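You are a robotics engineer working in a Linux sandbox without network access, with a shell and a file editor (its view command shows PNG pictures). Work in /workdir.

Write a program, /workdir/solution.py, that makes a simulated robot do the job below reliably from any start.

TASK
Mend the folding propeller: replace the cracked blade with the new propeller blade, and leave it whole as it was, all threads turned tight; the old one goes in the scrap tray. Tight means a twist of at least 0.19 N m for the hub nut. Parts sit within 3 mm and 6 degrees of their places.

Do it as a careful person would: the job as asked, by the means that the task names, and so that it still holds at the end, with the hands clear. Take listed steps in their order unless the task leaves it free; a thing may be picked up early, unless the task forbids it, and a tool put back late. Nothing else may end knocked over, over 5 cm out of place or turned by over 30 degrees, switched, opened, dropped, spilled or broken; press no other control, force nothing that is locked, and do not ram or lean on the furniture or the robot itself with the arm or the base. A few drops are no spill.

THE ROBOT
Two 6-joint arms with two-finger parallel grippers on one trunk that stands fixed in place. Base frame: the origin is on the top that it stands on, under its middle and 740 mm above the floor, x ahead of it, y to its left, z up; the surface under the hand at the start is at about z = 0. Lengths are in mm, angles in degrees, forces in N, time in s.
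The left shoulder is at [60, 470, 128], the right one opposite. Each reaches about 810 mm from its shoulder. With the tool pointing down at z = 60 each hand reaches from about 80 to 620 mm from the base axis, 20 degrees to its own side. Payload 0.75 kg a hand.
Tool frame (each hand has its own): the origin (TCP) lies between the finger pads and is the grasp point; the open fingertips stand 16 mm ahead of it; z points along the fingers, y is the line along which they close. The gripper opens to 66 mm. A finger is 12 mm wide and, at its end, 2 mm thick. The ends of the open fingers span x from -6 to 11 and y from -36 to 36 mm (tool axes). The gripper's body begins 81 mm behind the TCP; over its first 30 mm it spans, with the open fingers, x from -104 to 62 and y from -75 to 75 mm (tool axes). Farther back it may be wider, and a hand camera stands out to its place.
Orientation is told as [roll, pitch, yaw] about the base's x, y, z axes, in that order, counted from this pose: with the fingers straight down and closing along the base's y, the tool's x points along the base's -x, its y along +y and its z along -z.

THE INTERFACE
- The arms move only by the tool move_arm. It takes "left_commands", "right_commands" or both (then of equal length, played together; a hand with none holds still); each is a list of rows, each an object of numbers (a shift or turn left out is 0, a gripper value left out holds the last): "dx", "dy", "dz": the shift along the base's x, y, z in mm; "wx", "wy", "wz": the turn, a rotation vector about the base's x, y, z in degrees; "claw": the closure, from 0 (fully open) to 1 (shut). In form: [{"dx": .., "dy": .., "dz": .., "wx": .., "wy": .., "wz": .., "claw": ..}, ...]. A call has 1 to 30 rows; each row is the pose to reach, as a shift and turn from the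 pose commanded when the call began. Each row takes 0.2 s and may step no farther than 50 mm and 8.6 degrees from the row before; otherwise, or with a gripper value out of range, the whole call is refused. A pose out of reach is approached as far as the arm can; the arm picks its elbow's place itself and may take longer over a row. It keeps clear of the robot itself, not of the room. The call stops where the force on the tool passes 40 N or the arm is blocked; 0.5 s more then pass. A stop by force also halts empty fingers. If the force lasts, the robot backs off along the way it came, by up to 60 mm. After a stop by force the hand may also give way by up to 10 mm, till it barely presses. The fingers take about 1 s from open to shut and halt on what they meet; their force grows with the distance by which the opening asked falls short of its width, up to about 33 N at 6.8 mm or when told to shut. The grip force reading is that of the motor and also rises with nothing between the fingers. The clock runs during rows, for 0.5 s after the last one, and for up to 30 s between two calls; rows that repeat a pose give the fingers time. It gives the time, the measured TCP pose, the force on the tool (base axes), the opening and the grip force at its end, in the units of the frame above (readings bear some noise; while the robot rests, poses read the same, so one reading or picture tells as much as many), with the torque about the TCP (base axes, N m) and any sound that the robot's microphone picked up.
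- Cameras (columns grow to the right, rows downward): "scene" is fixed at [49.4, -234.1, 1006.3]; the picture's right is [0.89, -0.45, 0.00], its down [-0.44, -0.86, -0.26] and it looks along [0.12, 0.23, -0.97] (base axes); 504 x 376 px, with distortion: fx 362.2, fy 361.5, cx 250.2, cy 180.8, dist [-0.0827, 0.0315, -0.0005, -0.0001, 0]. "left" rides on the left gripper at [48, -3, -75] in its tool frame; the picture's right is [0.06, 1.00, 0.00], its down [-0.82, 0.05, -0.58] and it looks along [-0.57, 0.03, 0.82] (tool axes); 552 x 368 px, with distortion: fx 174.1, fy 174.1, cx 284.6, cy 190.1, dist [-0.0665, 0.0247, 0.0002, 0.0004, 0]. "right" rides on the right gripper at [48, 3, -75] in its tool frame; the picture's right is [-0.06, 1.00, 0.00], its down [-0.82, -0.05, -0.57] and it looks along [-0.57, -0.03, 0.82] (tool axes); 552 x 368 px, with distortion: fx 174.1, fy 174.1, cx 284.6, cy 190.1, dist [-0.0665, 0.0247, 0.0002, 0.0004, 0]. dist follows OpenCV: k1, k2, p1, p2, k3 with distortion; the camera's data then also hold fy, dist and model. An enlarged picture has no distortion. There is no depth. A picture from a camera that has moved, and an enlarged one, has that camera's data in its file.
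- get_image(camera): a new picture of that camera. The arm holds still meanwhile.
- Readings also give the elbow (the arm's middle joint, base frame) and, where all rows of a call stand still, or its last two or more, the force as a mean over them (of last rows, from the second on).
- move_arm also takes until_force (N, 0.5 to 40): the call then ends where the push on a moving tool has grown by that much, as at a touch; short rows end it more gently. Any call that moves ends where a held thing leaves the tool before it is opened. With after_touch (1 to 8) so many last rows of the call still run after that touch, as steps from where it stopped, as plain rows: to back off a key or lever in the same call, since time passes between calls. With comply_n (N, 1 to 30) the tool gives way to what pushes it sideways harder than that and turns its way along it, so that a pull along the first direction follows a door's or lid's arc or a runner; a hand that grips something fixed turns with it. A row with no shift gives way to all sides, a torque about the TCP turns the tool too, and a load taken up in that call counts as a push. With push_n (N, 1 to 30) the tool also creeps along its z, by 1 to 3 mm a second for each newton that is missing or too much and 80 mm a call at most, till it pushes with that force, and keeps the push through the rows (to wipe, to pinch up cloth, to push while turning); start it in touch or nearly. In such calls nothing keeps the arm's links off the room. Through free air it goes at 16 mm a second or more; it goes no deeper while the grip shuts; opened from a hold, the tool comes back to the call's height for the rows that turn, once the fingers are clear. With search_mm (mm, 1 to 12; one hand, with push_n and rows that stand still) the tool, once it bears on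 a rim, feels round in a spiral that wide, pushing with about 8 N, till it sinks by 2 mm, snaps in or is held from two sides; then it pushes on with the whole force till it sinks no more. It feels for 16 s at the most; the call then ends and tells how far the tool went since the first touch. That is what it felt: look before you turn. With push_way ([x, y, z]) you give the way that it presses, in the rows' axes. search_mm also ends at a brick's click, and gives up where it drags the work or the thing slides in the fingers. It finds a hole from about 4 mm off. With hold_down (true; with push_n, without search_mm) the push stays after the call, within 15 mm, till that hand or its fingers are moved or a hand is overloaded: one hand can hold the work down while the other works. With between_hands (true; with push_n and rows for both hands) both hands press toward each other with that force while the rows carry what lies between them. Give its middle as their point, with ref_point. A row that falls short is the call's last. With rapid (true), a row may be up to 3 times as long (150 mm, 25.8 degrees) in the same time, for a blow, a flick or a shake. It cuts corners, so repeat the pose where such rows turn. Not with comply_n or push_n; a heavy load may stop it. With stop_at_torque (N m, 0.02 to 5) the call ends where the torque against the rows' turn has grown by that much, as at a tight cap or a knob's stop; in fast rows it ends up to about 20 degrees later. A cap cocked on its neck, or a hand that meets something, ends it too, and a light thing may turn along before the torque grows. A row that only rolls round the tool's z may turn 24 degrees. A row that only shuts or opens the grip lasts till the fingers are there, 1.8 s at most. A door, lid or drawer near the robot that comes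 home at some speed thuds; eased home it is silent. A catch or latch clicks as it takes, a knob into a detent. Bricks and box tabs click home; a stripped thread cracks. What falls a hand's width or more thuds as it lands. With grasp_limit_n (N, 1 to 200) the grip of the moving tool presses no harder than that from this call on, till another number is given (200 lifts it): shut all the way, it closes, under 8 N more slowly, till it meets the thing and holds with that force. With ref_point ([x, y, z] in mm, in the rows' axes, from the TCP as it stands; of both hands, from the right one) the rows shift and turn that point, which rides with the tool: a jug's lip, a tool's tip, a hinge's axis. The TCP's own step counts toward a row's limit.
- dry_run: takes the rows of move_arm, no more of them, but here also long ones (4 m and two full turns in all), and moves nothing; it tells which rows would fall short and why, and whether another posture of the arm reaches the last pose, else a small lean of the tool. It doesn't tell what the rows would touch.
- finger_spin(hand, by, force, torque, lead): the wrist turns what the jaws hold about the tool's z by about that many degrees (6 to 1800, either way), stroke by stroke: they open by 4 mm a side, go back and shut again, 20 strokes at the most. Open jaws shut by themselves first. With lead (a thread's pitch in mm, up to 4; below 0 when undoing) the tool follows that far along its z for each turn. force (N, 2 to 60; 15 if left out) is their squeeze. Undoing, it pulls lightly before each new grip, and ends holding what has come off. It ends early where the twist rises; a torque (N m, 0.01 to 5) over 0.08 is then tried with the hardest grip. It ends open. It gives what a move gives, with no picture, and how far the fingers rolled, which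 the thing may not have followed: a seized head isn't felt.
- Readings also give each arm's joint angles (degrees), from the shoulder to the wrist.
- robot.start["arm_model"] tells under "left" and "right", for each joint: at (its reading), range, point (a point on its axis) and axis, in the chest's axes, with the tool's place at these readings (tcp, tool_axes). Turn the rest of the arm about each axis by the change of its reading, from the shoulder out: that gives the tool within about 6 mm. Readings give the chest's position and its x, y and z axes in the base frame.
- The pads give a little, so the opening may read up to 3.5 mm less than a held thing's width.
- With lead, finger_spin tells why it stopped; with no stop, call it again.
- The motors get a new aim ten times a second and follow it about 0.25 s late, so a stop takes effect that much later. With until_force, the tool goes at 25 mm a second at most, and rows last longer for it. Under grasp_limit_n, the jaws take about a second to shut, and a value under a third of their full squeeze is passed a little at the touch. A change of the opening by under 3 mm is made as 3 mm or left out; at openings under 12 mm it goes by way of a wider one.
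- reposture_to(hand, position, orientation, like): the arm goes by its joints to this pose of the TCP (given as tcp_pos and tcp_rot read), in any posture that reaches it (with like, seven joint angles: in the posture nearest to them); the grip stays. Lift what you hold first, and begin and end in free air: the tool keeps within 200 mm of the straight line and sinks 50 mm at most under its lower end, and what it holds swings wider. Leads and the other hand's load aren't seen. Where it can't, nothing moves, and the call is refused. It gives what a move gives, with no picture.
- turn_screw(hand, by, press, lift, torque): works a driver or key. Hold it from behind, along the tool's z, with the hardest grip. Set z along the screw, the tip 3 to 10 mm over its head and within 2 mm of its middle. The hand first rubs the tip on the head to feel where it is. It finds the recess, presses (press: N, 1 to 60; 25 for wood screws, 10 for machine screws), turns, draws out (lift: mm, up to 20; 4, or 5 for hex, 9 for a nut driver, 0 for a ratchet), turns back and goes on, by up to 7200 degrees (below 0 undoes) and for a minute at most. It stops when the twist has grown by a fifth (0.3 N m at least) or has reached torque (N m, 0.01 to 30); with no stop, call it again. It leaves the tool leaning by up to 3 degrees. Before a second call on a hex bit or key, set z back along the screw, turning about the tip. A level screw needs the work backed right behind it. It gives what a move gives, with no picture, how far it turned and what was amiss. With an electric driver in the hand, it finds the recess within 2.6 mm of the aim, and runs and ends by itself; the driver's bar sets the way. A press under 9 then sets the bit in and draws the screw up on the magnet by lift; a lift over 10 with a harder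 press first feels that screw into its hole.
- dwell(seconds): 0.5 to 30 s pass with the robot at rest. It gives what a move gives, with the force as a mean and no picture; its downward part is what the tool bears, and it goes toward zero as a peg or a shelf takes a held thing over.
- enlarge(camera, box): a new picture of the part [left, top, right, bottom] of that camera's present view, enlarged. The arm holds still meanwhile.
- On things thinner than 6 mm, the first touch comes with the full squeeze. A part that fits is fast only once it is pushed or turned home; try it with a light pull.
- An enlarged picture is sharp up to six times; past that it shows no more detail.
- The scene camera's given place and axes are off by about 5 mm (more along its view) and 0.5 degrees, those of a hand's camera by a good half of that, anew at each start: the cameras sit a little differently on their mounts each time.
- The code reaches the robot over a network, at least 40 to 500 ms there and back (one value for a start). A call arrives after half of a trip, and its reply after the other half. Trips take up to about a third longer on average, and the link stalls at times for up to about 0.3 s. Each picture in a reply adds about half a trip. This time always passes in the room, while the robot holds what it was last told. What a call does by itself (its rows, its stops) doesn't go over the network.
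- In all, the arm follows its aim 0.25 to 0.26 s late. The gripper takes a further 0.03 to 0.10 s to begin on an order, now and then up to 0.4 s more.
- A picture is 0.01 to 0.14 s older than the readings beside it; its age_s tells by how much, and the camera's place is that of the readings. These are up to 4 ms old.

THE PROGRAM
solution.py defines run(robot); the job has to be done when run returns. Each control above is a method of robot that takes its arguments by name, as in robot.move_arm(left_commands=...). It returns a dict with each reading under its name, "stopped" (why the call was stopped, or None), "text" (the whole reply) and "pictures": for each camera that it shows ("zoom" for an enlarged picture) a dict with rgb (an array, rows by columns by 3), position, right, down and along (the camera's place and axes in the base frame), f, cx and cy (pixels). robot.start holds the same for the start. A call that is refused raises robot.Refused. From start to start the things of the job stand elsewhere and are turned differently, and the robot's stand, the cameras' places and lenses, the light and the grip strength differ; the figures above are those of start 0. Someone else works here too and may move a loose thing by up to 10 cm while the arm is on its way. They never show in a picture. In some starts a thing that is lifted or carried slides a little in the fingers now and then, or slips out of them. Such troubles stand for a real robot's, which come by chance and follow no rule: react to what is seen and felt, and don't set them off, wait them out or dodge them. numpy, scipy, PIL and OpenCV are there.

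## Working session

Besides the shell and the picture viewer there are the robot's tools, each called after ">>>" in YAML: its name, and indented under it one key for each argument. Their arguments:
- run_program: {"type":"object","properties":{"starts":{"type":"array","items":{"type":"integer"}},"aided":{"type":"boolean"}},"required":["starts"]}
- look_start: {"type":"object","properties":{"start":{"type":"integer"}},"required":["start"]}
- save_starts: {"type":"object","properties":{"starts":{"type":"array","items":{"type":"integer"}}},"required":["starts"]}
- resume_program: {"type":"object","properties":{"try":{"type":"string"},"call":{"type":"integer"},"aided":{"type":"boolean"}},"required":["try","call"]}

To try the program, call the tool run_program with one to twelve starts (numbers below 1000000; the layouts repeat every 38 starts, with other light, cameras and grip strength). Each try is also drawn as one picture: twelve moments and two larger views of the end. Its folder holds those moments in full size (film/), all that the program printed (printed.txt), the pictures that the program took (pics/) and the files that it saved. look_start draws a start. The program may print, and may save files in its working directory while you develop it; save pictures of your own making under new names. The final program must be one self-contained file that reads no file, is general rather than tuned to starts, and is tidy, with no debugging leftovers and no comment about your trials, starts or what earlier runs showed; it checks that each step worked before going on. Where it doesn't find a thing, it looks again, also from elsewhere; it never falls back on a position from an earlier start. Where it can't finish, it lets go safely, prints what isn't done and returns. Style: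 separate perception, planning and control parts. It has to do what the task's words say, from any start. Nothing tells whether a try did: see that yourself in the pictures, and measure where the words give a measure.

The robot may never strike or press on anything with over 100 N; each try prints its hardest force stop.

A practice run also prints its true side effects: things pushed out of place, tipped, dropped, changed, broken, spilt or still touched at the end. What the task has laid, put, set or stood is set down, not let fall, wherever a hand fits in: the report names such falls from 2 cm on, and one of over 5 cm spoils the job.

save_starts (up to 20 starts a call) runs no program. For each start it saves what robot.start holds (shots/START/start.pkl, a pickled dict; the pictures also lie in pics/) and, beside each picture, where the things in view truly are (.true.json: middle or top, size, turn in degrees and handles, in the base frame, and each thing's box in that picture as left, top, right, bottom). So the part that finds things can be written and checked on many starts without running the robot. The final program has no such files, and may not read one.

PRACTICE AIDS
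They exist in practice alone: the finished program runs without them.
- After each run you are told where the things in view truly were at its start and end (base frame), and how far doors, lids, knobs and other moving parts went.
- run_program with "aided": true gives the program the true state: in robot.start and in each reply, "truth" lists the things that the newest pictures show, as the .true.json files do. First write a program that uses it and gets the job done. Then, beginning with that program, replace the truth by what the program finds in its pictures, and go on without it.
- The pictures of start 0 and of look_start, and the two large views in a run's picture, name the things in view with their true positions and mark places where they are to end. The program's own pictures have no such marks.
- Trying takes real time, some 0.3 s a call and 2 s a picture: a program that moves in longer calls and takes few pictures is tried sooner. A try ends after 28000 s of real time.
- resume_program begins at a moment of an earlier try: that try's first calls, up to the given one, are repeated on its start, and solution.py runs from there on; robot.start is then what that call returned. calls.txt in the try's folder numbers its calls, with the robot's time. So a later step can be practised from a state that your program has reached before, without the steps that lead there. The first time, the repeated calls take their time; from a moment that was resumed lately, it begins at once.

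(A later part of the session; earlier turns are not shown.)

```bash
cd /workdir; cat b.sh f.sh; cat dev/p0*.py dev/p1*.py dev/p2*.py
```

```text
#!/bin/bash
cd /workdir/dev; cat p0_geom.py p1_vision.py p2_shapes.py p3_find.py p4_arm.py p5_plan.py p6_skills.py p7_job.py dbg.py "$@" > ../solution.py; python3 -m py_compile ../solution.py
#!/bin/bash
# final build: no debugging lines
cd /workdir/dev; cat p0_geom.py p1_vision.py p2_shapes.py p3_find.py p4_arm.py p5_plan.py p6_skills.py p7_job.py | grep -v '#DBG' | python3 -c "
import sys,re
s=sys.stdin.read(); s=re.sub(r'\n{4,}','\n\n\n',s); s=re.sub(r'(?<=[^\n])\n\n(# ={70,}\n# [A-Z])',r'\n\n\n\1',s); open('${1:-/workdir/solution.py}','w').write(s.rstrip()+'\n')"
python3 -m py_compile ${1:-/workdir/solution.py}
"""Mends the folding propeller.

The spinner, the hub nut and the clamp bar are taken off and set aside, the cracked blade is laid in the scrap
tray, the new blade goes on its pin, and the hub is built up again with the nut turned tight.

Perception fits the things' outlines to the pictures; the stand serves as the landmark by which each hand learns
where it truly is. Planning chooses hands, grips, ways and places. Control moves the arms, and checks each step by
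sight and by feel. A step that fails is tried again from a fresh look.
"""

import copy
from collections import namedtuple
from itertools import product

import cv2
import numpy as np
from scipy.spatial.transform import Rotation

# ============================================================================
# Geometry. A pose is a 4 x 4 matrix; lengths are in mm, angles in degrees.
# ============================================================================

X, Y, Z = np.eye(3)
FINGERS_DOWN = np.diag([-1.0, 1.0, -1.0])


def turn(vector):
    return Rotation.from_rotvec(np.asarray(vector, float), degrees=True).as_matrix()


def turn_vector(rotation):
    return Rotation.from_matrix(rotation).as_rotvec(degrees=True)


def pose(place=(0, 0, 0), rotation=None):
    out = np.eye(4)
    out[:3, 3] = place
    if rotation is not None:
        out[:3, :3] = rotation
    return out


def flat_pose(place, yaw=0.0):
    return pose(place, turn(yaw * Z))


def tool_pose(place, yaw=0.0):
    """The tool with its fingers straight down."""
    return pose(place, turn(yaw * Z) @ FINGERS_DOWN)


def inverse(p):
    return pose(-p[:3, :3].T @ p[:3, 3], p[:3, :3].T)


def carry(p, points):
    return np.asarray(points, float) @ p[:3, :3].T + p[:3, 3]


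def shifted(p, shift):
    return pose(p[:3, 3] + shift, p[:3, :3])


def gap(goal, now):
    """Shift and turn that take one pose to the other, as six numbers."""
    return np.r_[goal[:3, 3] - now[:3, 3], turn_vector(goal[:3, :3] @ now[:3, :3].T)]


def stepped(p, step):
    return pose(p[:3, 3] + step[:3], turn(step[3:]) @ p[:3, :3])


def at_height(p, z):
    return shifted(p, (z - p[2, 3]) * Z)


def on_table(p):
    return flat_pose((p[0, 3], p[1, 3], 0), yaw_of(p))


def line_through(poses, shift, angle):
    """Poses on straight lines through the given ones, no more than this shift and this angle apart."""
    line = [poses[0]]
    for last, goal in zip(poses, poses[1:]):
        step = gap(goal, last)
        count = int(np.ceil(max(norm(step[:3]) / shift, norm(step[3:]) / angle, 1e-6)))
        line += [stepped(last, step * k / count) for k in range(1, count + 1)]
    return line


def norm(vector):
    return float(np.linalg.norm(vector))


def unit(vectors):
    return vectors / np.maximum(np.linalg.norm(vectors, axis=-1, keepdims=True), 1e-9)


def wrap(angle, period=360.0):
    return (angle + period / 2) % period - period / 2


def bearing(vector):
    return float(np.degrees(np.arctan2(vector[1], vector[0])))


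def yaw_of(p):
    return bearing(p[:3, 0])


def tilt_of(p):
    return float(np.degrees(np.arccos(np.clip(p[2, 2], -1, 1))))


# ============================================================================
# Perception: pictures, colours, and fitting a shape's outline to a picture
# ============================================================================

TABLE_COLOUR = np.array([122.0, 152.0, 132.0])


def ramp(value, low, high):
    return np.clip((value - low) / (high - low), 0, 1)


def chroma(rgb):
    logs = np.log(rgb + 6.0)
    return logs[..., 0] - logs[..., 1], logs[..., 2] - logs[..., 1]


def colours(rgb):
    """How well each pixel matches each of the job's materials, from 0 to 1."""
    red, blue = chroma(rgb)
    light = rgb.max(-1)
    green = -red - blue
    bluish = ramp(blue - red, 0.45, 0.9) * ramp(blue, 0.05, 0.2)
    warm = ramp(-blue, 0.15, 0.3) * ramp(light, 60, 90)
    return {
        "table": ramp(green, 0.14, 0.24) * ramp(-red, 0.02, 0.1) * ramp(blue, 0.06, -0.02)
        * ramp(-blue, 0.5, 0.35) * ramp(light, 35, 55),
        "orange": warm * ramp(red, 0.28, 0.45) * ramp(red + blue, 0.55, 0.35),
        "wood": warm * ramp(red, 0.02, 0.1) * ramp(red, 0.45, 0.3) * ramp(-blue, 1.0, 0.75),
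        "red": ramp(red, 0.45, 0.65) * ramp(red + blue, 0.35, 0.55) * ramp(light, 35, 55),
        "blue": bluish,
        "pale": ramp(np.hypot(red, blue), 0.3, 0.17) * ramp(green, 0.24, 0.14) * ramp(light, 75, 105),
        "dark": ramp(light, 100, 75) * (1 - bluish),
        "light": ramp(light, 85, 110),
    }


def camera_gain(picture):
    """The gains that take a camera's cast and exposure out, by the table top: the greenest large area in view."""
    few = cv2.blur(np.asarray(picture["rgb"], np.float32), (4, 4))[::4, ::4].reshape(-1, 3)
    red, blue = chroma(few)
    green = np.where((np.abs(red - blue) < 0.6) & (few[:, 1] > 50), -red - blue, -1)
    return TABLE_COLOUR / np.median(few[np.abs(green - np.percentile(green, 92)) < 0.06], 0)


def balanced(rgb):
    """The picture with what is left of cast and shade taken out, where enough of the table top is in it."""
    rgb = rgb.astype(np.float32)
    few = rgb[::4, ::4].reshape(-1, 3)
    red, blue = chroma(few)
    top = (red < -0.1) & (red > -0.45) & (blue < -0.03) & (blue > -0.35) & (few[:, 1] > 70)
    if top.mean() < 0.03:
        return rgb
    gain = TABLE_COLOUR / np.median(few[top], 0)
    return rgb * (gain * np.clip(gain[1], 0.6, 1.4) / gain[1]).astype(np.float32)


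class View:
    """One picture and its camera. 'camera' is the best known pose of that camera."""

    def __init__(self, picture, gain):
        axes = np.column_stack([picture["right"], picture["down"], picture["along"]])
        self.camera = pose(picture["position"], Rotation.from_matrix(axes).as_matrix())
        self.focal = np.array([picture["f"], picture.get("fy", picture["f"])], float)
        self.centre = np.array([picture["cx"], picture["cy"]], float)
        self.dist = np.array(picture.get("dist", np.zeros(5)), float)
        self.image = cv2.GaussianBlur(balanced(np.asarray(picture["rgb"]) * gain), (0, 0), 0.6)
        self.size = np.array(self.image.shape[1::-1])
        self.hidden = np.zeros(self.image.shape[:2], np.uint8)

    def pixels(self, points):
        local = carry(inverse(self.camera), points)
        xy = local[..., :2] / np.maximum(local[..., 2:], 1.0)
        x, y = xy[..., 0], xy[..., 1]
        r2 = np.minimum(x * x + y * y, 4.0)
        k1, k2, p1, p2, k3 = self.dist
        radial = 1 + r2 * (k1 + r2 * (k2 + r2 * k3))
        bent = np.stack([x * radial + 2 * p1 * x * y + p2 * (r2 + 2 * x * x),
                         y * radial + p1 * (r2 + 2 * y * y) + 2 * p2 * x * y], -1)
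        return bent * self.focal + self.centre

    def lookup(self, layer, pixels):
        flat = np.clip(pixels.reshape(-1, pixels.shape[-2], 2), -9, 9999).astype(np.float32)
        found = cv2.remap(layer, flat, None, cv2.INTER_LINEAR, borderMode=cv2.BORDER_REPLICATE)
        return found.reshape(pixels.shape[:-1] + layer.shape[2:])

    def shows(self, pixels):
        inside = np.all((pixels > 1) & (pixels < self.size - 2), -1)
        return inside & (self.lookup(self.hidden, pixels) == 0)

    def hide(self, pixels, margin=0):
        """Marks the convex patch round these pixels as covered by something nearer."""
        patch = cv2.convexHull(np.clip(pixels, -9999, 9999).round().astype(np.int32))
        cv2.fillConvexPoly(self.hidden, patch, 255)
        if margin:
            cv2.polylines(self.hidden, [patch], True, 255, int(2 * margin) + 1)

    def within(self, frame):
        """This view with its camera told in another frame."""
        view = copy.copy(self)
        view.camera = inverse(frame) @ self.camera
        return view

    def without(self, points, margin=2.0):
        """This view with a convex body, and some millimetres round it, left out."""
        view = copy.copy(self)
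        view.hidden = self.hidden.copy()
        view.hide(view.pixels(points), margin * view.scale(points.mean(0)))
        return view

    def scale(self, point):
        """Pixels to a millimetre at this point."""
        return self.focal[0] / max(carry(inverse(self.camera), point)[2], 40.0)


def ring(radius, z, centre=(0, 0), count=40):
    angle = np.arange(count) * 2 * np.pi / count
    return np.c_[centre[0] + radius * np.cos(angle), centre[1] + radius * np.sin(angle), np.full(count, z)]


def lathe(profile, centre=(0, 0)):
    return np.vstack([ring(radius, z, centre) for radius, z in profile])


def slab(length, width, heights, corner=0.0):
    arc = np.linspace(0, np.pi / 2, 6 if corner else 1)
    return np.array([(sx * (length / 2 - corner) + corner * np.cos(t),
                      sy * (width / 2 - corner) + corner * np.sin(t), z)
                     for k, (sx, sy) in enumerate([(1, 1), (-1, 1), (-1, -1), (1, -1)])
                     for t in arc + k * np.pi / 2 for z in heights])


class Contour:
    """A line that parts one material (on its inner side) from others."""

    def __init__(self, vertices, inside, outside, step, keep=None, weight=1.0):
        self.vertices = np.asarray(vertices, float)
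        self.inside, self.outside = inside.split(), outside.split()
        self.step, self.keep, self.weight = step, keep, weight
        self.place = pose()

    def at(self, place, weight=1.0):
        moved = copy.copy(self)
        moved.place, moved.weight = place @ self.place, self.weight * weight
        return moved

    def line(self, eye):
        return self.vertices

    def outline(self, eye):
        """Evenly spread points of the line as seen from eye, and its direction at each."""
        line = self.line(carry(inverse(self.place), eye))
        legs = np.diff(line, axis=0)
        ends = np.r_[0, np.cumsum(np.linalg.norm(legs, axis=1))]
        marks = np.arange(self.step / 2, ends[-1], self.step)
        leg = np.searchsorted(ends, marks, "right") - 1
        ways = unit(legs)[leg]
        points = line[leg] + ways * (marks - ends[leg])[:, None]
        kept = self.keep(points) if self.keep else slice(None)
        return carry(self.place, points[kept]), ways[kept] @ self.place[:3, :3].T


class Solid(Contour):
    """The silhouette of a convex body."""

    def line(self, eye):
        rays = unit(self.vertices - eye)
        ahead = unit(rays.mean(0))
        for _ in range(40):
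            widest = rays[np.argmin(rays @ ahead)]
            if widest @ ahead > 0.2:
                break
            ahead = unit(ahead + 0.2 * widest)
        side = unit(np.cross(ahead, X if abs(ahead[0]) < 0.8 else Y))
        flat = np.c_[rays @ side, rays @ np.cross(ahead, side)] / np.maximum(rays @ ahead, 0.01)[:, None]
        loop = cv2.convexHull((flat * 1000).astype(np.float32), returnPoints=False)[:, 0]
        return self.vertices[np.r_[loop, loop[0]]]


class Loft(Contour):
    """The silhouette of a long body, given as cross-sections along its x."""

    def line(self, eye):
        rays, (dy, dz) = self.vertices - eye, -eye[1:]
        angle = np.arctan2(dy * rays[..., 2] - dz * rays[..., 1], dy * rays[..., 1] + dz * rays[..., 2])
        k = np.arange(len(rays))
        return np.vstack([self.vertices[k, angle.argmax(1)], self.vertices[k, angle.argmin(1)][::-1]])


def find_edges(view, contour, place, reach):
    """Looks across a contour, up to reach pixels to either side, for its change of material.

    Gives the contour's points in view, the pixels of the edges found, their normals and their weights."""
    points, ways = contour.outline(carry(inverse(place), view.camera[:3, 3]))
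    at = view.pixels(carry(place, points))
    seen = view.shows(at) if len(at) else []
    if not np.any(seen):
        return np.zeros((0, 3)), np.zeros((0, 2)), np.zeros((0, 2)), np.zeros(0)
    points, at = points[seen], at[seen]
    way = unit(view.pixels(carry(place, points + 0.1 * ways[seen])) - at)
    normal = np.c_[way[:, 1], -way[:, 0]]
    steps = np.arange(-2 * round(reach) - 8, 2 * round(reach) + 9) / 2
    spots = at[:, None] + steps[None, :, None] * normal[:, None]
    rgb = sum(view.lookup(view.image, spots + k * way[:, None]) for k in (-0.8, 0, 0.8)) / 3
    kinds, shown = colours(rgb), view.shows(spots)
    inner = np.max([kinds[k] for k in contour.inside], 0) * shown
    outer = np.max([kinds[k] for k in contour.outside], 0) * shown * (1 - inner)
    slope = np.linalg.norm(np.gradient(rgb, axis=1), axis=-1)
    middle = np.arange(8, len(steps) - 8)
    fits = (inner[:, middle - 3] + inner[:, middle - 5]) * (outer[:, middle + 3] + outer[:, middle + 5]) / 4
    best = (fits * slope[:, middle] * np.exp(-0.5 * (steps[middle] / reach) ** 2)).argmax(1)
    window = middle[best][:, None] + np.arange(-3, 4)
    peak = np.take_along_axis(slope, window, 1)
    sharp = peak[:, 3] / np.maximum(peak.max(1), 1e-6)
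    weight = ramp(fits[np.arange(len(at)), best], 0.25, 0.6) * ramp(peak[:, 3], 1.5, 4) * ramp(sharp, 0.5, 0.8)
    peak = np.maximum(peak - 0.5 * peak.max(1, keepdims=True), 0) + 1e-9
    offset = (peak * steps[window]).sum(1) / peak.sum(1)
    return points, at + offset[:, None] * normal, normal, weight


Fit = namedtuple("Fit", "pose support count doubt")


def fit(views, shape, guess, spread, reach=6.0, start=None):
    """The pose near guess at which the shape's contours lie on the edges in the views.

    spread: how far the guess may be off, in three shifts and three turns. reach: how far to look, in mm, at first
    from the pose start. The result also tells the share and number of points that met an edge, and the doubt
    left in the pose."""
    spread = np.asarray(spread, float)
    step = np.zeros(6) if start is None else gap(start, guess)
    for stage in (1.0, 0.7, 0.45, 0.25, 0.1, 0.0, 0.0):
        place, edges = stepped(guess, step), []
        for view in views:
            width = float(np.clip(reach * stage * view.scale(place[:3, 3]), 2.0, 30.0))
            found = [find_edges(view, contour, place, width) for contour in shape]
            trust = np.concatenate([np.full(len(f[0]), c.weight) for c, f in zip(shape, found)])
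            noise = max(0.3 + view.focal[0] / 3000, width / 6)
            edges.append((view, noise, trust, *map(np.concatenate, zip(*found))))
        weight = np.concatenate([e[-1] for e in edges])
        trust = np.concatenate([e[2] for e in edges])

        def misses(trial):
            moved = stepped(guess, trial)
            return np.concatenate([((view.pixels(carry(moved, points)) - spots) * normals).sum(1) / noise
                                   for view, noise, _, points, spots, normals, _ in edges])

        for _ in range(4):
            miss = misses(step)
            slopes = np.array([(misses(step + 0.01 * axis) - miss) / 0.01 for axis in np.eye(6)]).T
            share = 0.25 * weight * trust / (1 + miss ** 2)
            stiffness = slopes.T @ (slopes * share[:, None]) + np.diag(spread ** -2.0)
            step = step - np.linalg.solve(stiffness, slopes.T @ (share * miss) + step / spread ** 2)
    met = int(np.sum((weight > 0.3) & (np.abs(misses(step)) < 2.5)))
    return Fit(stepped(guess, step), met / max(len(weight), 1), met, np.sqrt(np.diag(np.linalg.inv(stiffness))))


def top_view(view, z, middle, radius, cell):
    """The colours on the level z round a point as maps (rows along x), and the cells' places."""
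    offsets = np.arange(-round(radius / cell), round(radius / cell) + 1) * cell
    xs, ys = np.meshgrid(middle[0] + offsets, middle[1] + offsets, indexing="ij")
    points = np.stack([xs, ys, np.full_like(xs, z)], -1)
    spots = view.pixels(points)
    local = carry(inverse(view.camera), points)
    shown = view.shows(spots) & (local[..., 2] > 0.45 * np.linalg.norm(local, axis=-1))
    maps = {k: v * shown for k, v in colours(view.lookup(view.image, spots)).items()}
    return {**maps, "shown": shown}, points


def stencils(outlines, yaws, half, cell):
    """A footprint drawn on a map's grid, once for each yaw."""
    for yaw in yaws:
        inside = np.zeros((2 * half + 1,) * 2, np.uint8)
        for outline in outlines:
            corners = carry(flat_pose((0, 0, 0), yaw), outline)[:, 1::-1] / cell + half
            cv2.fillPoly(inside, [np.round(corners * 16).astype(np.int32)], 1, shift=4)
        yield inside


def search(view, material, ground, outlines, z, middle, radius, yaws, cell=2.5, allowed=None):
    """The three best level poses, with their scores, at which a footprint is of a material and has ground round it.

    A part of the footprint may be out of view or behind something dark, such as an arm. allowed(points) tells
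    where the thing can be."""
    half = int(max(np.linalg.norm(o[:, :2], axis=1).max() for o in outlines) / cell) + 6
    maps, points = top_view(view, z, middle, radius + half * cell, cell)
    paint, floor = (np.max([maps[k] for k in kinds.split()], 0) for kinds in (material, ground))
    clear = np.max([maps["shown"] - maps["dark"], paint, floor], 0)

    def share(layer, patch):
        patch = (patch / patch.sum()).astype(np.float32)
        met, seen = (cv2.matchTemplate(m.astype(np.float32), patch, cv2.TM_CCORR) for m in (layer, clear))
        return met / (0.3 + 0.7 * np.maximum(seen, 0.4))

    scores = np.array([share(paint, inside) * share(floor, cv2.dilate(inside, disc(5)) - cv2.dilate(inside, disc(2)))
                       for inside in stencils(outlines, yaws, half, cell)])
    if allowed:
        scores *= allowed(points[half:-half, half:-half])
    found = []
    for _ in range(3):
        k, row, column = np.unravel_index(scores.argmax(), scores.shape)
        found.append((float(scores[k, row, column]), flat_pose(points[row + half, column + half], yaws[k])))
        near = max(half // 3, 4)
        scores[:, max(row - near, 0):row + near + 1, max(column - near, 0):column + near + 1] = -1
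    return found


def disc(radius):
    return cv2.getStructuringElement(cv2.MORPH_ELLIPSE, (2 * radius + 1,) * 2)


# ============================================================================
# Perception: the shapes of the things. The stand's origin is on the table under
# the shaft, its y along the blades; a part's origin is under its middle (a
# blade's under its hole), with x along the part.
# ============================================================================

PIN_OFFSET, PIN_TOP, SHAFT_TOP = 26.0, 60.0, 86.0
BLADE_SEAT, BAR_SEAT, NUT_SEAT = 45.0, 53.0, 62.0
THREAD_START, THREAD_PITCH = 69.1, 1.25
REST_HEIGHT, TRAY_FLOOR, TRAY_RIM, BLADE_MIDDLE = 24.0, 4.0, 28.0, 77.0

BLADE_SECTIONS = [(12, 8.4, 8), (20, 8.7, 8), (28, 10.9, 6), (38, 14.2, 3), (50, 16.8, 1.4), (62, 18.2, 1.2),
                  (74, 18.9, 1), (86, 17.9, 1), (100, 16.8, 1), (115, 14.6, 1), (130, 12.6, 1), (142, 10.1, 0.8),
                  (152, 7.7, 0.6), (159, 4.8, 0.5), (163.5, 1.4, 0.5)]
WING_BODY = np.array([[(x, -half, 0), (x, half, 0), (x, half, top), (x, -half, top)]
                      for x, half, top in BLADE_SECTIONS])
ROOT_BODY = lathe([(10.45, 0), (10.45, 8)])
BAR_BODY = slab(73.6, 24, (0, 9), 6.0)
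NUT_BODY = lathe([(13, 0), (13, 14.5)])
SPINNER_BODY = lathe([(17.97, 0), (17.97, 25.5), (17.3, 29.4), (15.4, 33.4), (13.1, 37), (11, 40), (8, 42.5), (1, 46)])
TRAY_BODY = slab(230, 100, (0, TRAY_RIM), 6.0)
TRAY_WALLS = [wall * side for wall in (slab(230, 4, [TRAY_RIM]) + 48 * Y, slab(4, 100, [TRAY_RIM]) + 113 * X)
              for side in (1, (-1, -1, 1))]
STAND_BODY = slab(80, 390, (0, 55))
STAND_BLOCKS = [slab(80, 300, [7]), ring(31, BLADE_SEAT), ring(4, SHAFT_TOP)]
STAND_BLOCKS += [block * side for block in (slab(48, 20, [BLADE_SEAT]) + 131 * Y, ring(3, PIN_TOP) + PIN_OFFSET * Y)
                 for side in (1, (1, -1, 1))]
BLADE_FOOTPRINT = np.vstack([WING_BODY[:, 0], WING_BODY[::-1, 1], ring(10.45, 0, count=12)[2:11]])

ANYTHING = "table pale wood red dark blue orange"


def other_than(material):
    return ANYTHING.replace(material, "")


WING = [Loft(WING_BODY, "orange", other_than("orange"), 2.0)]
BLADE = WING + [Solid(ROOT_BODY, "orange", other_than("orange"), 0.6, keep=lambda p: p[:, 0] < 6)]
BAR = [Solid(BAR_BODY, "blue", other_than("blue"), 1.0)]
KNURL = np.array([ring(12.15 if k % 2 else 13.05, 14.1, count=48)[k % 48] for k in range(48, -1, -1)])
NUT = [Contour(KNURL, "pale", other_than("pale"), 0.62),
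       Solid(ring(4.25, 14.5), other_than("pale"), "pale", 0.7)]
NUT_FROM_SIDE = [Solid(lathe([(12.8, 4), (12.8, 14.5)]), "pale", other_than("pale"), 0.7),
                 Solid(lathe([(7.8, 0), (7.8, 4)]), "pale", other_than("pale"), 0.7, keep=lambda p: p[:, 2] < 3.5)]
SPINNER = [Solid(SPINNER_BODY, "pale", other_than("pale"), 1.0)]
TRAY = [Solid(TRAY_BODY, "red", "table pale", 3.0)]

PLATE = [Solid(slab(79.7, 300, [6.6]), "pale", "table", 3.0)]
MOTOR = [Solid(lathe([(30.8, 28), (30.8, 36)]), "dark", "pale table", 1.5, keep=lambda p: abs(p[:, 0]) > 17)]
MOTOR += [Solid(carry(flat_pose((0, 0, 39), angle), slab(10, 6, [0]) + 21 * X), "orange", "dark", 1.2,
                keep=lambda p: abs(p[:, 0]) > 16) for angle in (15, 45, 135, 165, 195, 225, 315, 345)]

BLADE_SEATS = [flat_pose((0, side * PIN_OFFSET, BLADE_SEAT), side * 90) for side in (1, -1)]
STAND = PLATE + MOTOR + [WING[0].at(seat, 0.25) for seat in BLADE_SEATS]

# A finger's silhouette, in the tool's frame with the jaws shut.
FINGER_EDGE = np.array([(11.8, 13.65, -4), (9.0, 1.4, 16), (9.0, 0, 16), (-1.2, 0, 16), (-8.45, 2.0, -4)])


def finger_edges(opening):
    edge = FINGER_EDGE + opening / 2 * Y
    return edge[::-1], edge * (1, -1, 1)


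class Part:
    """A loose part: how it looks, how it is gripped, and where it was last known to be.

    bodies are convex and together cover it; it is found by its footprint at the height 'sight'. It looks the
    same after a turn by 'period' (0: any turn). It goes onto a pin or shaft that ends at the height 'tip'; its
    hole meets that end with its underside at the height 'mouth'. 'toppled' is how it lies on its side."""

    def __init__(self, name, material, shape, bodies, footprint, sight, period, width, grip,
                 tip=SHAFT_TOP, recess=0.0, toppled=None):
        self.name, self.material, self.shape, self.bodies = name, material, shape, bodies
        self.footprint, self.sight, self.period, self.toppled = footprint, sight, period, toppled
        self.width, self.grip, self.tip, self.mouth = width, np.array(grip, float), tip, tip - recess
        self.points, self.is_blade = np.vstack(bodies), shape is BLADE
        self.seat = self.pose = None
        self.mounted = self.lost = self.fallen = False

    def on_side(self, place):
        return tilt_of(place) > 50

    def fit(self, views, guess, spread, reach):
        """Fits the part's shape to the views. A round part keeps the guess's turn about its axis."""
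        if self.period:
            return fit(views, self.shape, guess, spread, reach)
        if self.shape is not NUT:
            best = fit(views, self.shape, guess, spread, reach)
        elif unit(carry(inverse(guess), views[0].camera[:3, 3]))[2] < 0.5:
            best = fit(views, NUT_FROM_SIDE, guess, spread, reach)
        else:
            best = max((fit(views, NUT, guess @ flat_pose((0, 0, 0), twist), [*spread[:5], 4], reach)
                        for twist in (0, 5, 10)), key=lambda found: found.count)
        return best._replace(pose=best.pose @ flat_pose((0, 0, 0), -yaw_of(inverse(guess) @ best.pose)))


def blade(name):
    bodies = [ROOT_BODY, WING_BODY[:3].reshape(-1, 3), WING_BODY[2:].reshape(-1, 3)]
    return Part(name, "orange", BLADE, bodies, BLADE_FOOTPRINT, 3, 360, 18.0, (20.5, 0, 17.5), PIN_TOP)


def hub_parts():
    return (Part("clamp bar", "blue", BAR, [BAR_BODY], slab(74, 24, [0], 6), 8, 180, 24.0, (3, 0, 18),
                 toppled=pose(12 * Z, turn(90 * X)) @ pose(-4.5 * Z)),
            Part("hub nut", "pale", NUT, [NUT_BODY], ring(12, 0), 14, 0, 25.5, (1, 0, 19.5),
                 toppled=pose(13 * Z, turn(90 * Y)) @ pose(-7.25 * Z)),
            Part("spinner", "pale", SPINNER, [SPINNER_BODY], ring(19, 0), 24, 0, 36.0, (2.5, 0, 26), recess=18,
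                 toppled=pose(18.4 * Z, turn(114 * Y)) @ pose(-23 * Z)))
```

```bash
cd /workdir; cat dev/p3*.py dev/p4*.py
```

```text
# ============================================================================
# Perception: finding things
# ============================================================================

WORK_AREA = (230.0, 0.0), 480.0


def find_stand(view, middle, radius, yaws):
    """The stand's pose, found by the blades on it and borne out by its own edges; None if it is not seen."""
    footprints = [carry(seat, BLADE_FOOTPRINT) for seat in BLADE_SEATS]
    guesses = search(view, "orange", "pale table blue dark red", footprints, BLADE_SEAT, middle, radius, yaws)
    found = max((fit([view], STAND, on_table(guess), [15, 15, 3, 1, 1, 4], 14) for _, guess in guesses),
                key=lambda found: found.count)
    log('find stand', [round(g[0], 2) for g in guesses], six(found.pose), found.support, found.count)  #DBG
    return on_table(found.pose) if found.count > 240 else None


def sightings(view, part, middle, radius, allowed, fallen):
    """The fits of a part to a view, near a point. A part that has fallen may lie on anything, and anyhow."""
    levels, ground = [TRAY_FLOOR, REST_HEIGHT] if part.is_blade else [0.0], "table wood red"
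    if fallen:
        levels, ground = [TRAY_FLOOR, REST_HEIGHT, BLADE_SEAT] if part.period else [2.0], other_than(part.material)
    yaws, cell = np.arange(0, part.period or 1, 4.0), 2.5 if part.period else 1.5
    guesses = [(score, shifted(place, -part.sight * Z)) for z in levels
               for score, place in search(view, part.material, ground, [part.footprint], z + part.sight,
                                          middle, radius, yaws, cell, allowed)]
    guesses.sort(key=lambda guess: -guess[0])
    log('find', part.name, [round(g[0], 2) for g in guesses])  #DBG
    guesses = [guess for score, guess in guesses[:4] if score > max(0.3, 0.75 * guesses[0][0])]
    if part.is_blade:
        guesses += [guess @ flat_pose((2 * BLADE_MIDDLE, 0, 0), 180) for guess in guesses]
    fits = [part.fit([view], guess, [8, 8, 4, 1, 1, 5], 8) for guess in guesses]
    if fallen:
        fits += [part.fit([view], guess, [10, 10, 15 if part.period else 3, 10, 15, 6], 12) for guess in guesses]
    if fallen and part.toppled is not None:
        fits += [part.fit([view], on_table(guess) @ flat_pose((0, 0, 0), yaw) @ part.toppled, [8, 8, 2, 2, 2, 20], 8)
                 for guess in guesses for yaw in ([0] if part.period else range(0, 360, 45))]
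    for f in fits: f.support > 0.35 and log('   fit', six(f.pose), tilt_of(f.pose), f.support, f.count)  #DBG
    return [found for found in fits if found.support > (0.4 if part.period else 0.62)]


def find_tray(view, middle, radius):
    """The scrap tray's pose, with x along it; None unless a side and an end of it are seen."""
    cell, half, yaws = 4.0, 33, np.arange(0, 180, 3.0)
    maps, points = top_view(view, TRAY_RIM - 4, middle, radius + half * cell, cell)
    evidence = (maps["red"] - maps["table"]).astype(np.float32)
    scores = np.array([cv2.matchTemplate(evidence, inside.astype(np.float32), cv2.TM_CCORR) / inside.sum()
                       for inside in stencils([slab(230, 100, [0])], yaws, half, cell)])
    k, row, column = np.unravel_index(scores.argmax(), scores.shape)
    guess = on_table(flat_pose(points[row + half, column + half], yaws[k]))
    found = fit([view], TRAY, guess, [10, 10, 2, 1, 1, 4], 14)
    log('tray', scores.max(), six(guess), six(found.pose), found.support, found.count, found.doubt); keep('tray', view, (TRAY, found.pose))  #DBG
    if scores.max() < 0.15 or found.support < 0.4 or found.doubt[:2].max() > 4:
        return None
    return on_table(found.pose)


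def blemish(view, place):
    """The share of a blade's outer half that is not plain orange; None if too little of it is in view."""
    spots = np.array([(x, y, 1) for x in np.arange(70, 150, 0.5)
                      for y in np.linspace(-0.7, 0.7, 25) * np.interp(x, *np.array(BLADE_SECTIONS).T[:2])])
    pixels = view.pixels(carry(place, spots))
    rgb = view.lookup(view.image, pixels)
    kinds = colours(rgb)
    seen = view.shows(pixels) & (kinds["dark"] < 0.5)
    if seen.mean() < 0.6:
        return None
    red = chroma(rgb[seen])[0]
    return float(np.mean(red < 0.72 * np.median(red)))


class Room:
    """A map of the table: where it is bare, and where something tall may stand."""

    CELL = 5.0

    def __init__(self, views, stand, columns):
        layers, points = zip(*[top_view(view, 0, *WORK_AREA, self.CELL) for view in views])
        self.corner, self.columns = points[0][0, 0, :2], columns

        def seen(kinds):
            found = np.max([maps[kind] for maps in layers for kind in kinds.split()], 0) > 0.4
            return cv2.morphologyEx(found.astype(np.uint8), cv2.MORPH_CLOSE, disc(1))

        on_stand = np.all(np.abs(carry(inverse(stand), points[0])[..., :2]) < STAND_BODY.max(0)[:2], -1)
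        low = cv2.morphologyEx(seen("table red wood orange") | on_stand, cv2.MORPH_OPEN, disc(3))
        self.bare, self.depth = (cv2.distanceTransform(layer, cv2.DIST_L2, 5) * self.CELL
                                 for layer in (seen("table") & ~on_stand, 1 - low))

    def cells(self, points):
        return np.round((points[..., :2] - self.corner) / self.CELL).astype(int)

    def lookup(self, layer, points):
        cells = np.clip(self.cells(points), 0, len(layer) - 1)
        return layer[cells[..., 0], cells[..., 1]]

    def space(self, points):
        """How far the table is bare round each point."""
        return self.lookup(self.bare, points)

    def is_low(self, points):
        return self.lookup(self.depth, points) < 10

    def relief(self, bodies):
        """A map of how high these convex bodies reach."""
        layer = np.zeros_like(self.bare)
        for body in sorted(bodies, key=lambda body: body[:, 2].max()):
            cv2.fillConvexPoly(layer, cv2.convexHull(self.cells(body)[:, ::-1].astype(np.int32)), body[:, 2].max())
        return layer

    def clash(self, relief, points):
        """How deep the points reach into the things of a relief."""
        tops = self.lookup(relief, points)
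        return float(np.max(np.where(tops > 0, np.maximum(tops - points[..., 2], 0), 0)))

    def into_robot(self, points, wide=False):
        """How deep the points reach into the robot's own columns, or into a wide berth round them."""
        return max(0.0, *(radius + wide * berth - np.linalg.norm(points[..., :2] - middle[:2], axis=-1).min()
                          for middle, radius, berth in self.columns))

    def intrusion(self, points):
        """How deep the points reach into the robot's own columns, or over things that may be tall."""
        depth = self.lookup(self.depth, points) - 0.25 * points[..., 2]
        return float(max(depth.max(), 2 * self.into_robot(points, wide=True)))


class Bench:
    """What is known of the table and of the things on it."""

    def __init__(self):
        self.stand = self.tray = self.room = None
        self.good, self.cracked, self.new = map(blade, ("good blade", "cracked blade", "new blade"))
        self.bar, self.nut, self.spinner = hub_parts()
        self.parts = self.good, self.cracked, self.new, self.bar, self.nut, self.spinner

    def mount(self, part, height=None):
        """Notes that a part is on its pin or shaft: seated, or else at this height."""
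        part.pose = self.stand @ (part.seat if height is None else at_height(part.seat, height))
        part.mounted = True

    def landmarks(self):
        """The stand's shape, with the parts that are on it."""
        return PLATE + MOTOR + [part.shape[0].at(inverse(self.stand) @ part.pose, 0.25) for part in self.parts
                                if part.mounted and part.period]

    def others(self, part):
        return [other for other in self.parts if other is not part and other.pose is not None]

    def space(self, points, part):
        """How far it is from each point to the nearest thing on the table, this part aside."""
        space = self.room.space(points)
        for other in self.others(part):
            spans = points[:, None, :2] - carry(other.pose, other.footprint)[:, :2]
            space = np.minimum(space, np.linalg.norm(spans, axis=-1).min(1))
        return space

    def relief(self, part):
        """A map of how high the job's things reach, this part aside."""
        things = [(self.stand, STAND_BLOCKS)] + [(other.pose, other.bodies) for other in self.others(part)]
        if self.tray is not None:
            things.append((self.tray, TRAY_WALLS))
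        return self.room.relief([carry(place, body) for place, bodies in things for body in bodies])

    def find(self, view, part, middle, radius, fallen=False):
        """A part's pose in a view, leaving out the things that it could be mixed up with."""
        for other in self.others(part):
            if other.material == part.material:
                view = view.without(carry(other.pose, other.points), 4)
        if not fallen:
            view = view.without(carry(self.stand, STAND_BODY), 0)
        elif part.material == "pale":
            view = view.without(carry(self.stand, STAND_BLOCKS[0]), 2)
        fits = sightings(view, part, middle, radius, None if part.is_blade else self.room.is_low, fallen)
        if not fits:
            keep('find', view); truth(part.name.split()[-1])  #DBG
            return None
        relief = self.relief(part)

        def rating(found):
            points = carry(found.pose, part.points)
            flat = part.period and not part.on_side(found.pose)
            underside = carry(found.pose, part.footprint)[:, 2].mean() if flat else points[:, 2].min()
            afloat = fallen and underside > self.room.lookup(relief, points).max() + 6
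            return found.support ** 2 * found.count * (0.4 if afloat else 1.0)

        keep('find', view, (part.shape, max(fits, key=rating).pose)); truth(part.name.split()[-1])  #DBG
        return max(fits, key=rating).pose


def in_tray(tray, place):
    """Whether a blade at this pose lies within the tray's walls."""
    inside = np.abs(carry(inverse(tray) @ place, BLADE_FOOTPRINT)).max(0)
    return bool(np.all(inside < TRAY_BODY.max(0)))

# ============================================================================
# Control: the arms
# ============================================================================

JOINT_PLAY = np.array([0.17, 1.1, 0.5, 0.17, 0.3, 0.27])
JOINT_SAG = np.array([0.0, -1.1, -0.4, 0.0, 0.0, 0.0])
JOINT_ERROR = np.array([1.0, 1.5, 1.5, 3.0, 3.0, 3.0])
STRAIGHT_ELBOW, BENT_ELBOW, EASY_BENDS = 13.0, 50.0, (10.0, 80.0, 0.0, 90.0)
FULL_OPENING = 66.0
ROW_KEYS = ("dx", "dy", "dz", "wx", "wy", "wz")
ROW_SHIFT, ROW_TURN, ROW_COUNT = 49.0, 8.5, 30


class Trouble(Exception):
    """A step did not work."""


class Chain:
    """An arm's kinematics, from the robot's own description."""

    def __init__(self, model, chest):
        self.used = [k for k, axis in enumerate(model["axis"]) if norm(axis) > 0.5]
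        self.at = np.array(model["at"])[self.used]
        self.low, self.high = np.array(model["range"], float)[self.used].T
        self.low[2] = STRAIGHT_ELBOW
        self.points = np.array(model["point"])[self.used] + chest
        self.axes = unit(np.array(model["axis"])[self.used])
        axes = Rotation.from_matrix(np.array(model["tool_axes"]).T).as_matrix()
        self.tool = pose(np.array(model["tcp"]) + chest, axes)
        self.shoulder = self.points[1]

    def forward(self, joints):
        """The tool's pose and its change for one degree of each joint."""
        link, points, axes = np.eye(4), [], []
        for point, axis, rotation in zip(self.points, self.axes, turn(self.axes * (joints - self.at)[:, None])):
            points.append(carry(link, point))
            axes.append(link[:3, :3] @ axis)
            link = link @ pose(point - rotation @ point, rotation)
        tool, axes = link @ self.tool, np.array(axes)
        return tool, np.vstack([np.radians(np.cross(axes, tool[:3, 3] - points).T), axes.T])

    def solve(self, goal, joints):
        """The joint angles for a pose, from a nearby posture; None where it is out of reach."""
        for _ in range(40):
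            joints = np.clip(joints, self.low, self.high)
            tool, slopes = self.forward(joints)
            miss = gap(goal, tool)
            if norm(miss) < 0.003:
                return joints
            step = np.linalg.solve(slopes.T @ slopes + 1e-4 * np.eye(6), slopes.T @ miss)
            joints = joints + step / max(1.0, np.abs(step).max() / 15)
        return None

    def reach(self, goal):
        """The joint angles for a pose, wherever the arm is now; None where it is out of reach."""
        swing = wrap(bearing(goal[:3, 3] - self.shoulder) - bearing(self.tool[:3, 3] - self.shoulder))
        twist = wrap(yaw_of(goal) - yaw_of(self.tool) - swing)
        return self.solve(goal, wrap(np.r_[self.at[0] + swing * self.axes[0, 2], EASY_BENDS,
                                           self.at[5] + twist * self.axes[5, 2]]))


class Link:
    """The robot and its newest readings."""

    def __init__(self, robot):
        self.robot, self.readings = robot, robot.start
        self.gains = {camera: camera_gain(picture) for camera, picture in robot.start["pictures"].items()}

    def call(self, name, **arguments):
        try:
            reply = getattr(self.robot, name)(**arguments)
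        except self.robot.Refused as refusal:
            raise Trouble(f"{name} was refused: {refusal}") from refusal
        if "left_tcp_pos" in reply:
            self.readings = reply
        return reply

    def look(self, camera):
        return View(self.call("get_image", camera=camera)["pictures"][camera], self.gains[camera])

    def look_closer(self, camera, wide, points):
        """An enlarged view of the part of a wide view that holds these points."""
        spots = wide.pixels(np.asarray(points, float))
        low, high = spots.min(0), spots.max(0)
        half = wide.size / 2 * np.clip(((high - low) / wide.size).max(), 1 / 6, 0.9)
        middle = np.clip((low + high) / 2, half, wide.size - half)
        box = [int(v) for v in (*(middle - half), *(middle + half))]
        view = View(self.call("enlarge", camera=camera, box=box)["pictures"]["zoom"], self.gains[camera])
        view.camera = wide.camera
        return view


class Arm:
    """Moves one hand by its true pose, allowing for the joints' play and for the errors of their readings."""

    def __init__(self, link, side):
        self.link, self.side = link, side
        self.sign = 1 if side == "left" else -1
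        self.chain = Chain(link.readings["arm_model"][side], np.array(link.readings["chest position"]))
        self.sag, self.joint_error, self.tool_error = JOINT_SAG, np.zeros(6), np.zeros(6)
        self.aim = self.mount = None

    def reading(self, name):
        return self.link.readings[f"{self.side}_{name}"]

    @property
    def read_pose(self):
        rotation = Rotation.from_euler("xyz", self.reading("tcp_rot"), degrees=True).as_matrix()
        return pose(self.reading("tcp_pos"), rotation @ FINGERS_DOWN)

    @property
    def joints(self):
        rough = np.array(self.reading("joint angles"))[self.chain.used]
        fine = self.chain.solve(self.read_pose, rough)
        return rough if fine is None else fine

    @property
    def pose(self):
        return stepped(self.chain.forward(self.joints + self.joint_error)[0], self.tool_error)

    @property
    def opening(self):
        return self.reading("gripper_width")

    def set_true_pose(self, true):
        """Takes a measured pose of the tool as the truth, and puts the readings' error down to the joints."""
        joints = self.joints
        tool, slopes = self.chain.forward(joints)
        scale = np.array([2.0, 2.0, 2.0, 0.3, 0.3, 0.3])
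        slopes = slopes / scale[:, None]
        self.joint_error = np.linalg.solve(slopes.T @ slopes + np.diag(JOINT_ERROR ** -2.0),
                                           slopes.T @ (gap(true, tool) / scale))
        self.tool_error = gap(true, self.chain.forward(joints + self.joint_error)[0])

    def joints_along(self, poses):
        """The joint readings at which the tool is truly at these poses."""
        joints, path = self.joints + self.joint_error, []
        for goal in poses:
            joints = self.chain.solve(stepped(goal, -self.tool_error), joints)
            if joints is None:
                raise Trouble(f"the {self.side} hand cannot reach {np.round(goal[:3, 3])}")
            path.append(joints - self.joint_error)
        return path

    def anchor(self):
        """Commands outright the aim that keeps the hand where it is, so that the aim is known from here on.

        An arm that is stretched nearly straight is bent first, since it could not be steered from there."""
        joints, posture = self.joints + self.sag, np.array(self.reading("joint angles"))
        if joints[2] < STRAIGHT_ELBOW + 6:
            joints = joints + (BENT_ELBOW - joints[2]) * np.array([0, -0.56, 1, 0, -0.44, 0])
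        self.aim, posture[self.chain.used] = self.chain.forward(joints)[0], joints
        angles = Rotation.from_matrix(self.aim[:3, :3] @ FINGERS_DOWN).as_euler("xyz", degrees=True)
        self.link.call("reposture_to", hand=self.side, position=self.aim[:3, 3].tolist(),
                       orientation=angles.tolist(), like=posture.tolist())

    def row(self, aim, opening=None):
        row = dict(zip(ROW_KEYS, map(float, gap(aim, self.aim))))
        return row if opening is None else {**row, "claw": float(1 - min(opening / FULL_OPENING, 1))}

    def send(self, aims, openings=None, **options):
        """Commands these poses, and these openings of the jaws, one a row."""
        rows = [self.row(*step) for step in zip(aims, openings or [None] * len(aims))]
        reply = self.link.call("move_arm", **{f"{self.side}_commands": rows}, **options)
        if reply["stopped"] or "out of reach" in reply["text"]:
            self.anchor()
            raise Trouble(f"the {self.side} arm did not get there: {reply['stopped'] or 'out of reach'}")
        self.aim = aims[-1]

    def play(self, path, free=True):
        """Follows a path of joint readings. Each joint's aim leads it by its play, in the way it has to go.

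        A free move, one that touches nothing, also shows how far the joints sag under their aims."""
        start = previous = self.joints
        aimed = self.chain.solve(self.aim, start)
        lead, aims = np.zeros(6) if aimed is None else aimed - start - self.sag, []
        for joints in path:
            limit = np.maximum(JOINT_PLAY, np.abs(lead) * (lead * (joints - previous) >= 0))
            lead = np.clip(lead + (joints - previous) * JOINT_PLAY / 0.04, -limit, limit)
            aims.append(self.chain.forward(joints + self.sag + lead)[0])
            previous = joints
        aims = line_through([self.aim, *aims], ROW_SHIFT, ROW_TURN)[1:]
        for piece in np.array_split(aims, int(np.ceil(len(aims) / ROW_COUNT))):
            self.send(piece)
        if free:
            now = self.joints
            lead = lead + previous - now
            slid = (np.abs(now - start) > 0.25) & (np.abs(previous - start) > 0.1) & (lead * (now - start) > 0)
            limit = JOINT_PLAY * np.where(slid, 1.15, 2.0)
            sag = self.sag + lead - np.clip(lead, -limit, limit)
            if np.abs(sag - JOINT_SAG).max() > 3:
                self.anchor()
                raise Trouble(f"the {self.side} arm is held back")
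            self.sag = sag

    def move(self, *goals, pace=25.0, free=True):
        """Goes through the poses in straight lines, at pace mm a row, and eases into the last one."""
        poses = line_through([self.pose, *goals], pace, min(6.0, pace / 2))
        poses.insert(-1, stepped(poses[-1], gap(poses[-2], poses[-1]) / 4))
        self.play(self.joints_along(poses[1:]), free)

    def settle(self, goal, within=0.6, point=(0, 0, 16), angle=0.6, tries=6):
        """Nudges the joints till a point of the tool is where the goal has it. Tells whether it got there."""
        point = pose(point)
        allowed = np.array([within, within, 1.5 * within, angle, angle, angle])
        for attempt in range(tries + 1):
            now = self.pose
            miss = gap(goal @ point, now @ point) / allowed
            if max(norm(miss[:2]), abs(miss[2]), norm(miss[3:5]), abs(miss[5])) < 1:
                return True
            if attempt == tries:
                return False
            joints = self.joints
            slopes = self.chain.forward(joints + self.joint_error)[1]
            slopes[:3] += np.radians(np.cross(slopes[3:].T, now[:3, :3] @ point[:3, 3]).T)
            self.play([joints + fewest_joints(slopes / allowed[:, None], miss)])

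    def slack_aim(self, goal=None):
        """The aim that lies in the middle of the joints' play, with the tool at the goal or where it is."""
        joints = self.joints if goal is None else self.joints_along([goal])[0]
        return self.chain.forward(joints + self.sag)[0]

    def open_to(self, opening):
        self.send([self.aim], [opening])

    def shut(self, force=200):
        self.send([self.aim] * 2, [0.0] * 2, grasp_limit_n=force)

    def look(self):
        view = self.link.look(self.side)
        if self.mount is None:
            self.mount = inverse(self.read_pose) @ view.camera
        view.camera = self.pose @ self.mount
        return view

    def hide_fingers(self, view):
        for edge in finger_edges(max(self.opening, 0.0)):
            spots = view.pixels(carry(view.camera @ inverse(self.mount), edge))
            far = [spots[k] + 900 * unit(spots[k] - spots[j]) for k, j in ((0, 1), (-1, -2))]
            view.hide(np.vstack([spots, far]), margin=1 + view.focal[0] / 300)

    def fit_fingers(self):
        """Where the fingers seem to be in the hand's own view, which tells how the camera sits on the hand."""
        wide, edges = self.look(), finger_edges(self.opening)
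        views = [wide, self.link.look_closer(self.side, wide, carry(self.pose, np.vstack(edges)))]
        views, shape = [view.within(self.pose) for view in views], [Contour(e, "dark", "light", 0.7) for e in edges]
        fits = [fit(views, shape, pose(), [4, 4, 4, 0.3, 0.3, 0.3], 8, start=pose((0, y, z)))
                for y, z in ((0, 0), *product((-4, 4), (-6, 6)))]
        found = max(fits, key=lambda found: found.support); log('mount', gap(found.pose, pose()), found.support, found.count); keep('mount', views[1], (shape, found.pose))  #DBG
        return max(fits, key=lambda found: found.support)


def fewest_joints(slopes, miss):
    """A joint step that takes most of the miss away and stirs as few joints as it can: each may stick or jump."""
    scatter = np.sum((slopes * np.array([0.07, 0.15, 0.13, 0.07, 0.09, 0.09])) ** 2, 0)
    best_cost, best = np.inf, None
    for choice in range(1, 64):
        used = [k for k in range(6) if choice >> k & 1]
        step = np.zeros(6)
        step[used] = np.linalg.lstsq(slopes[:, used], miss, rcond=None)[0]
        cost = norm(slopes @ step - miss) ** 2 + 0.5 * scatter[used].sum() + 0.02 * norm(step) ** 2
        if cost < best_cost:
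            best_cost, best = cost, step
    return best
```

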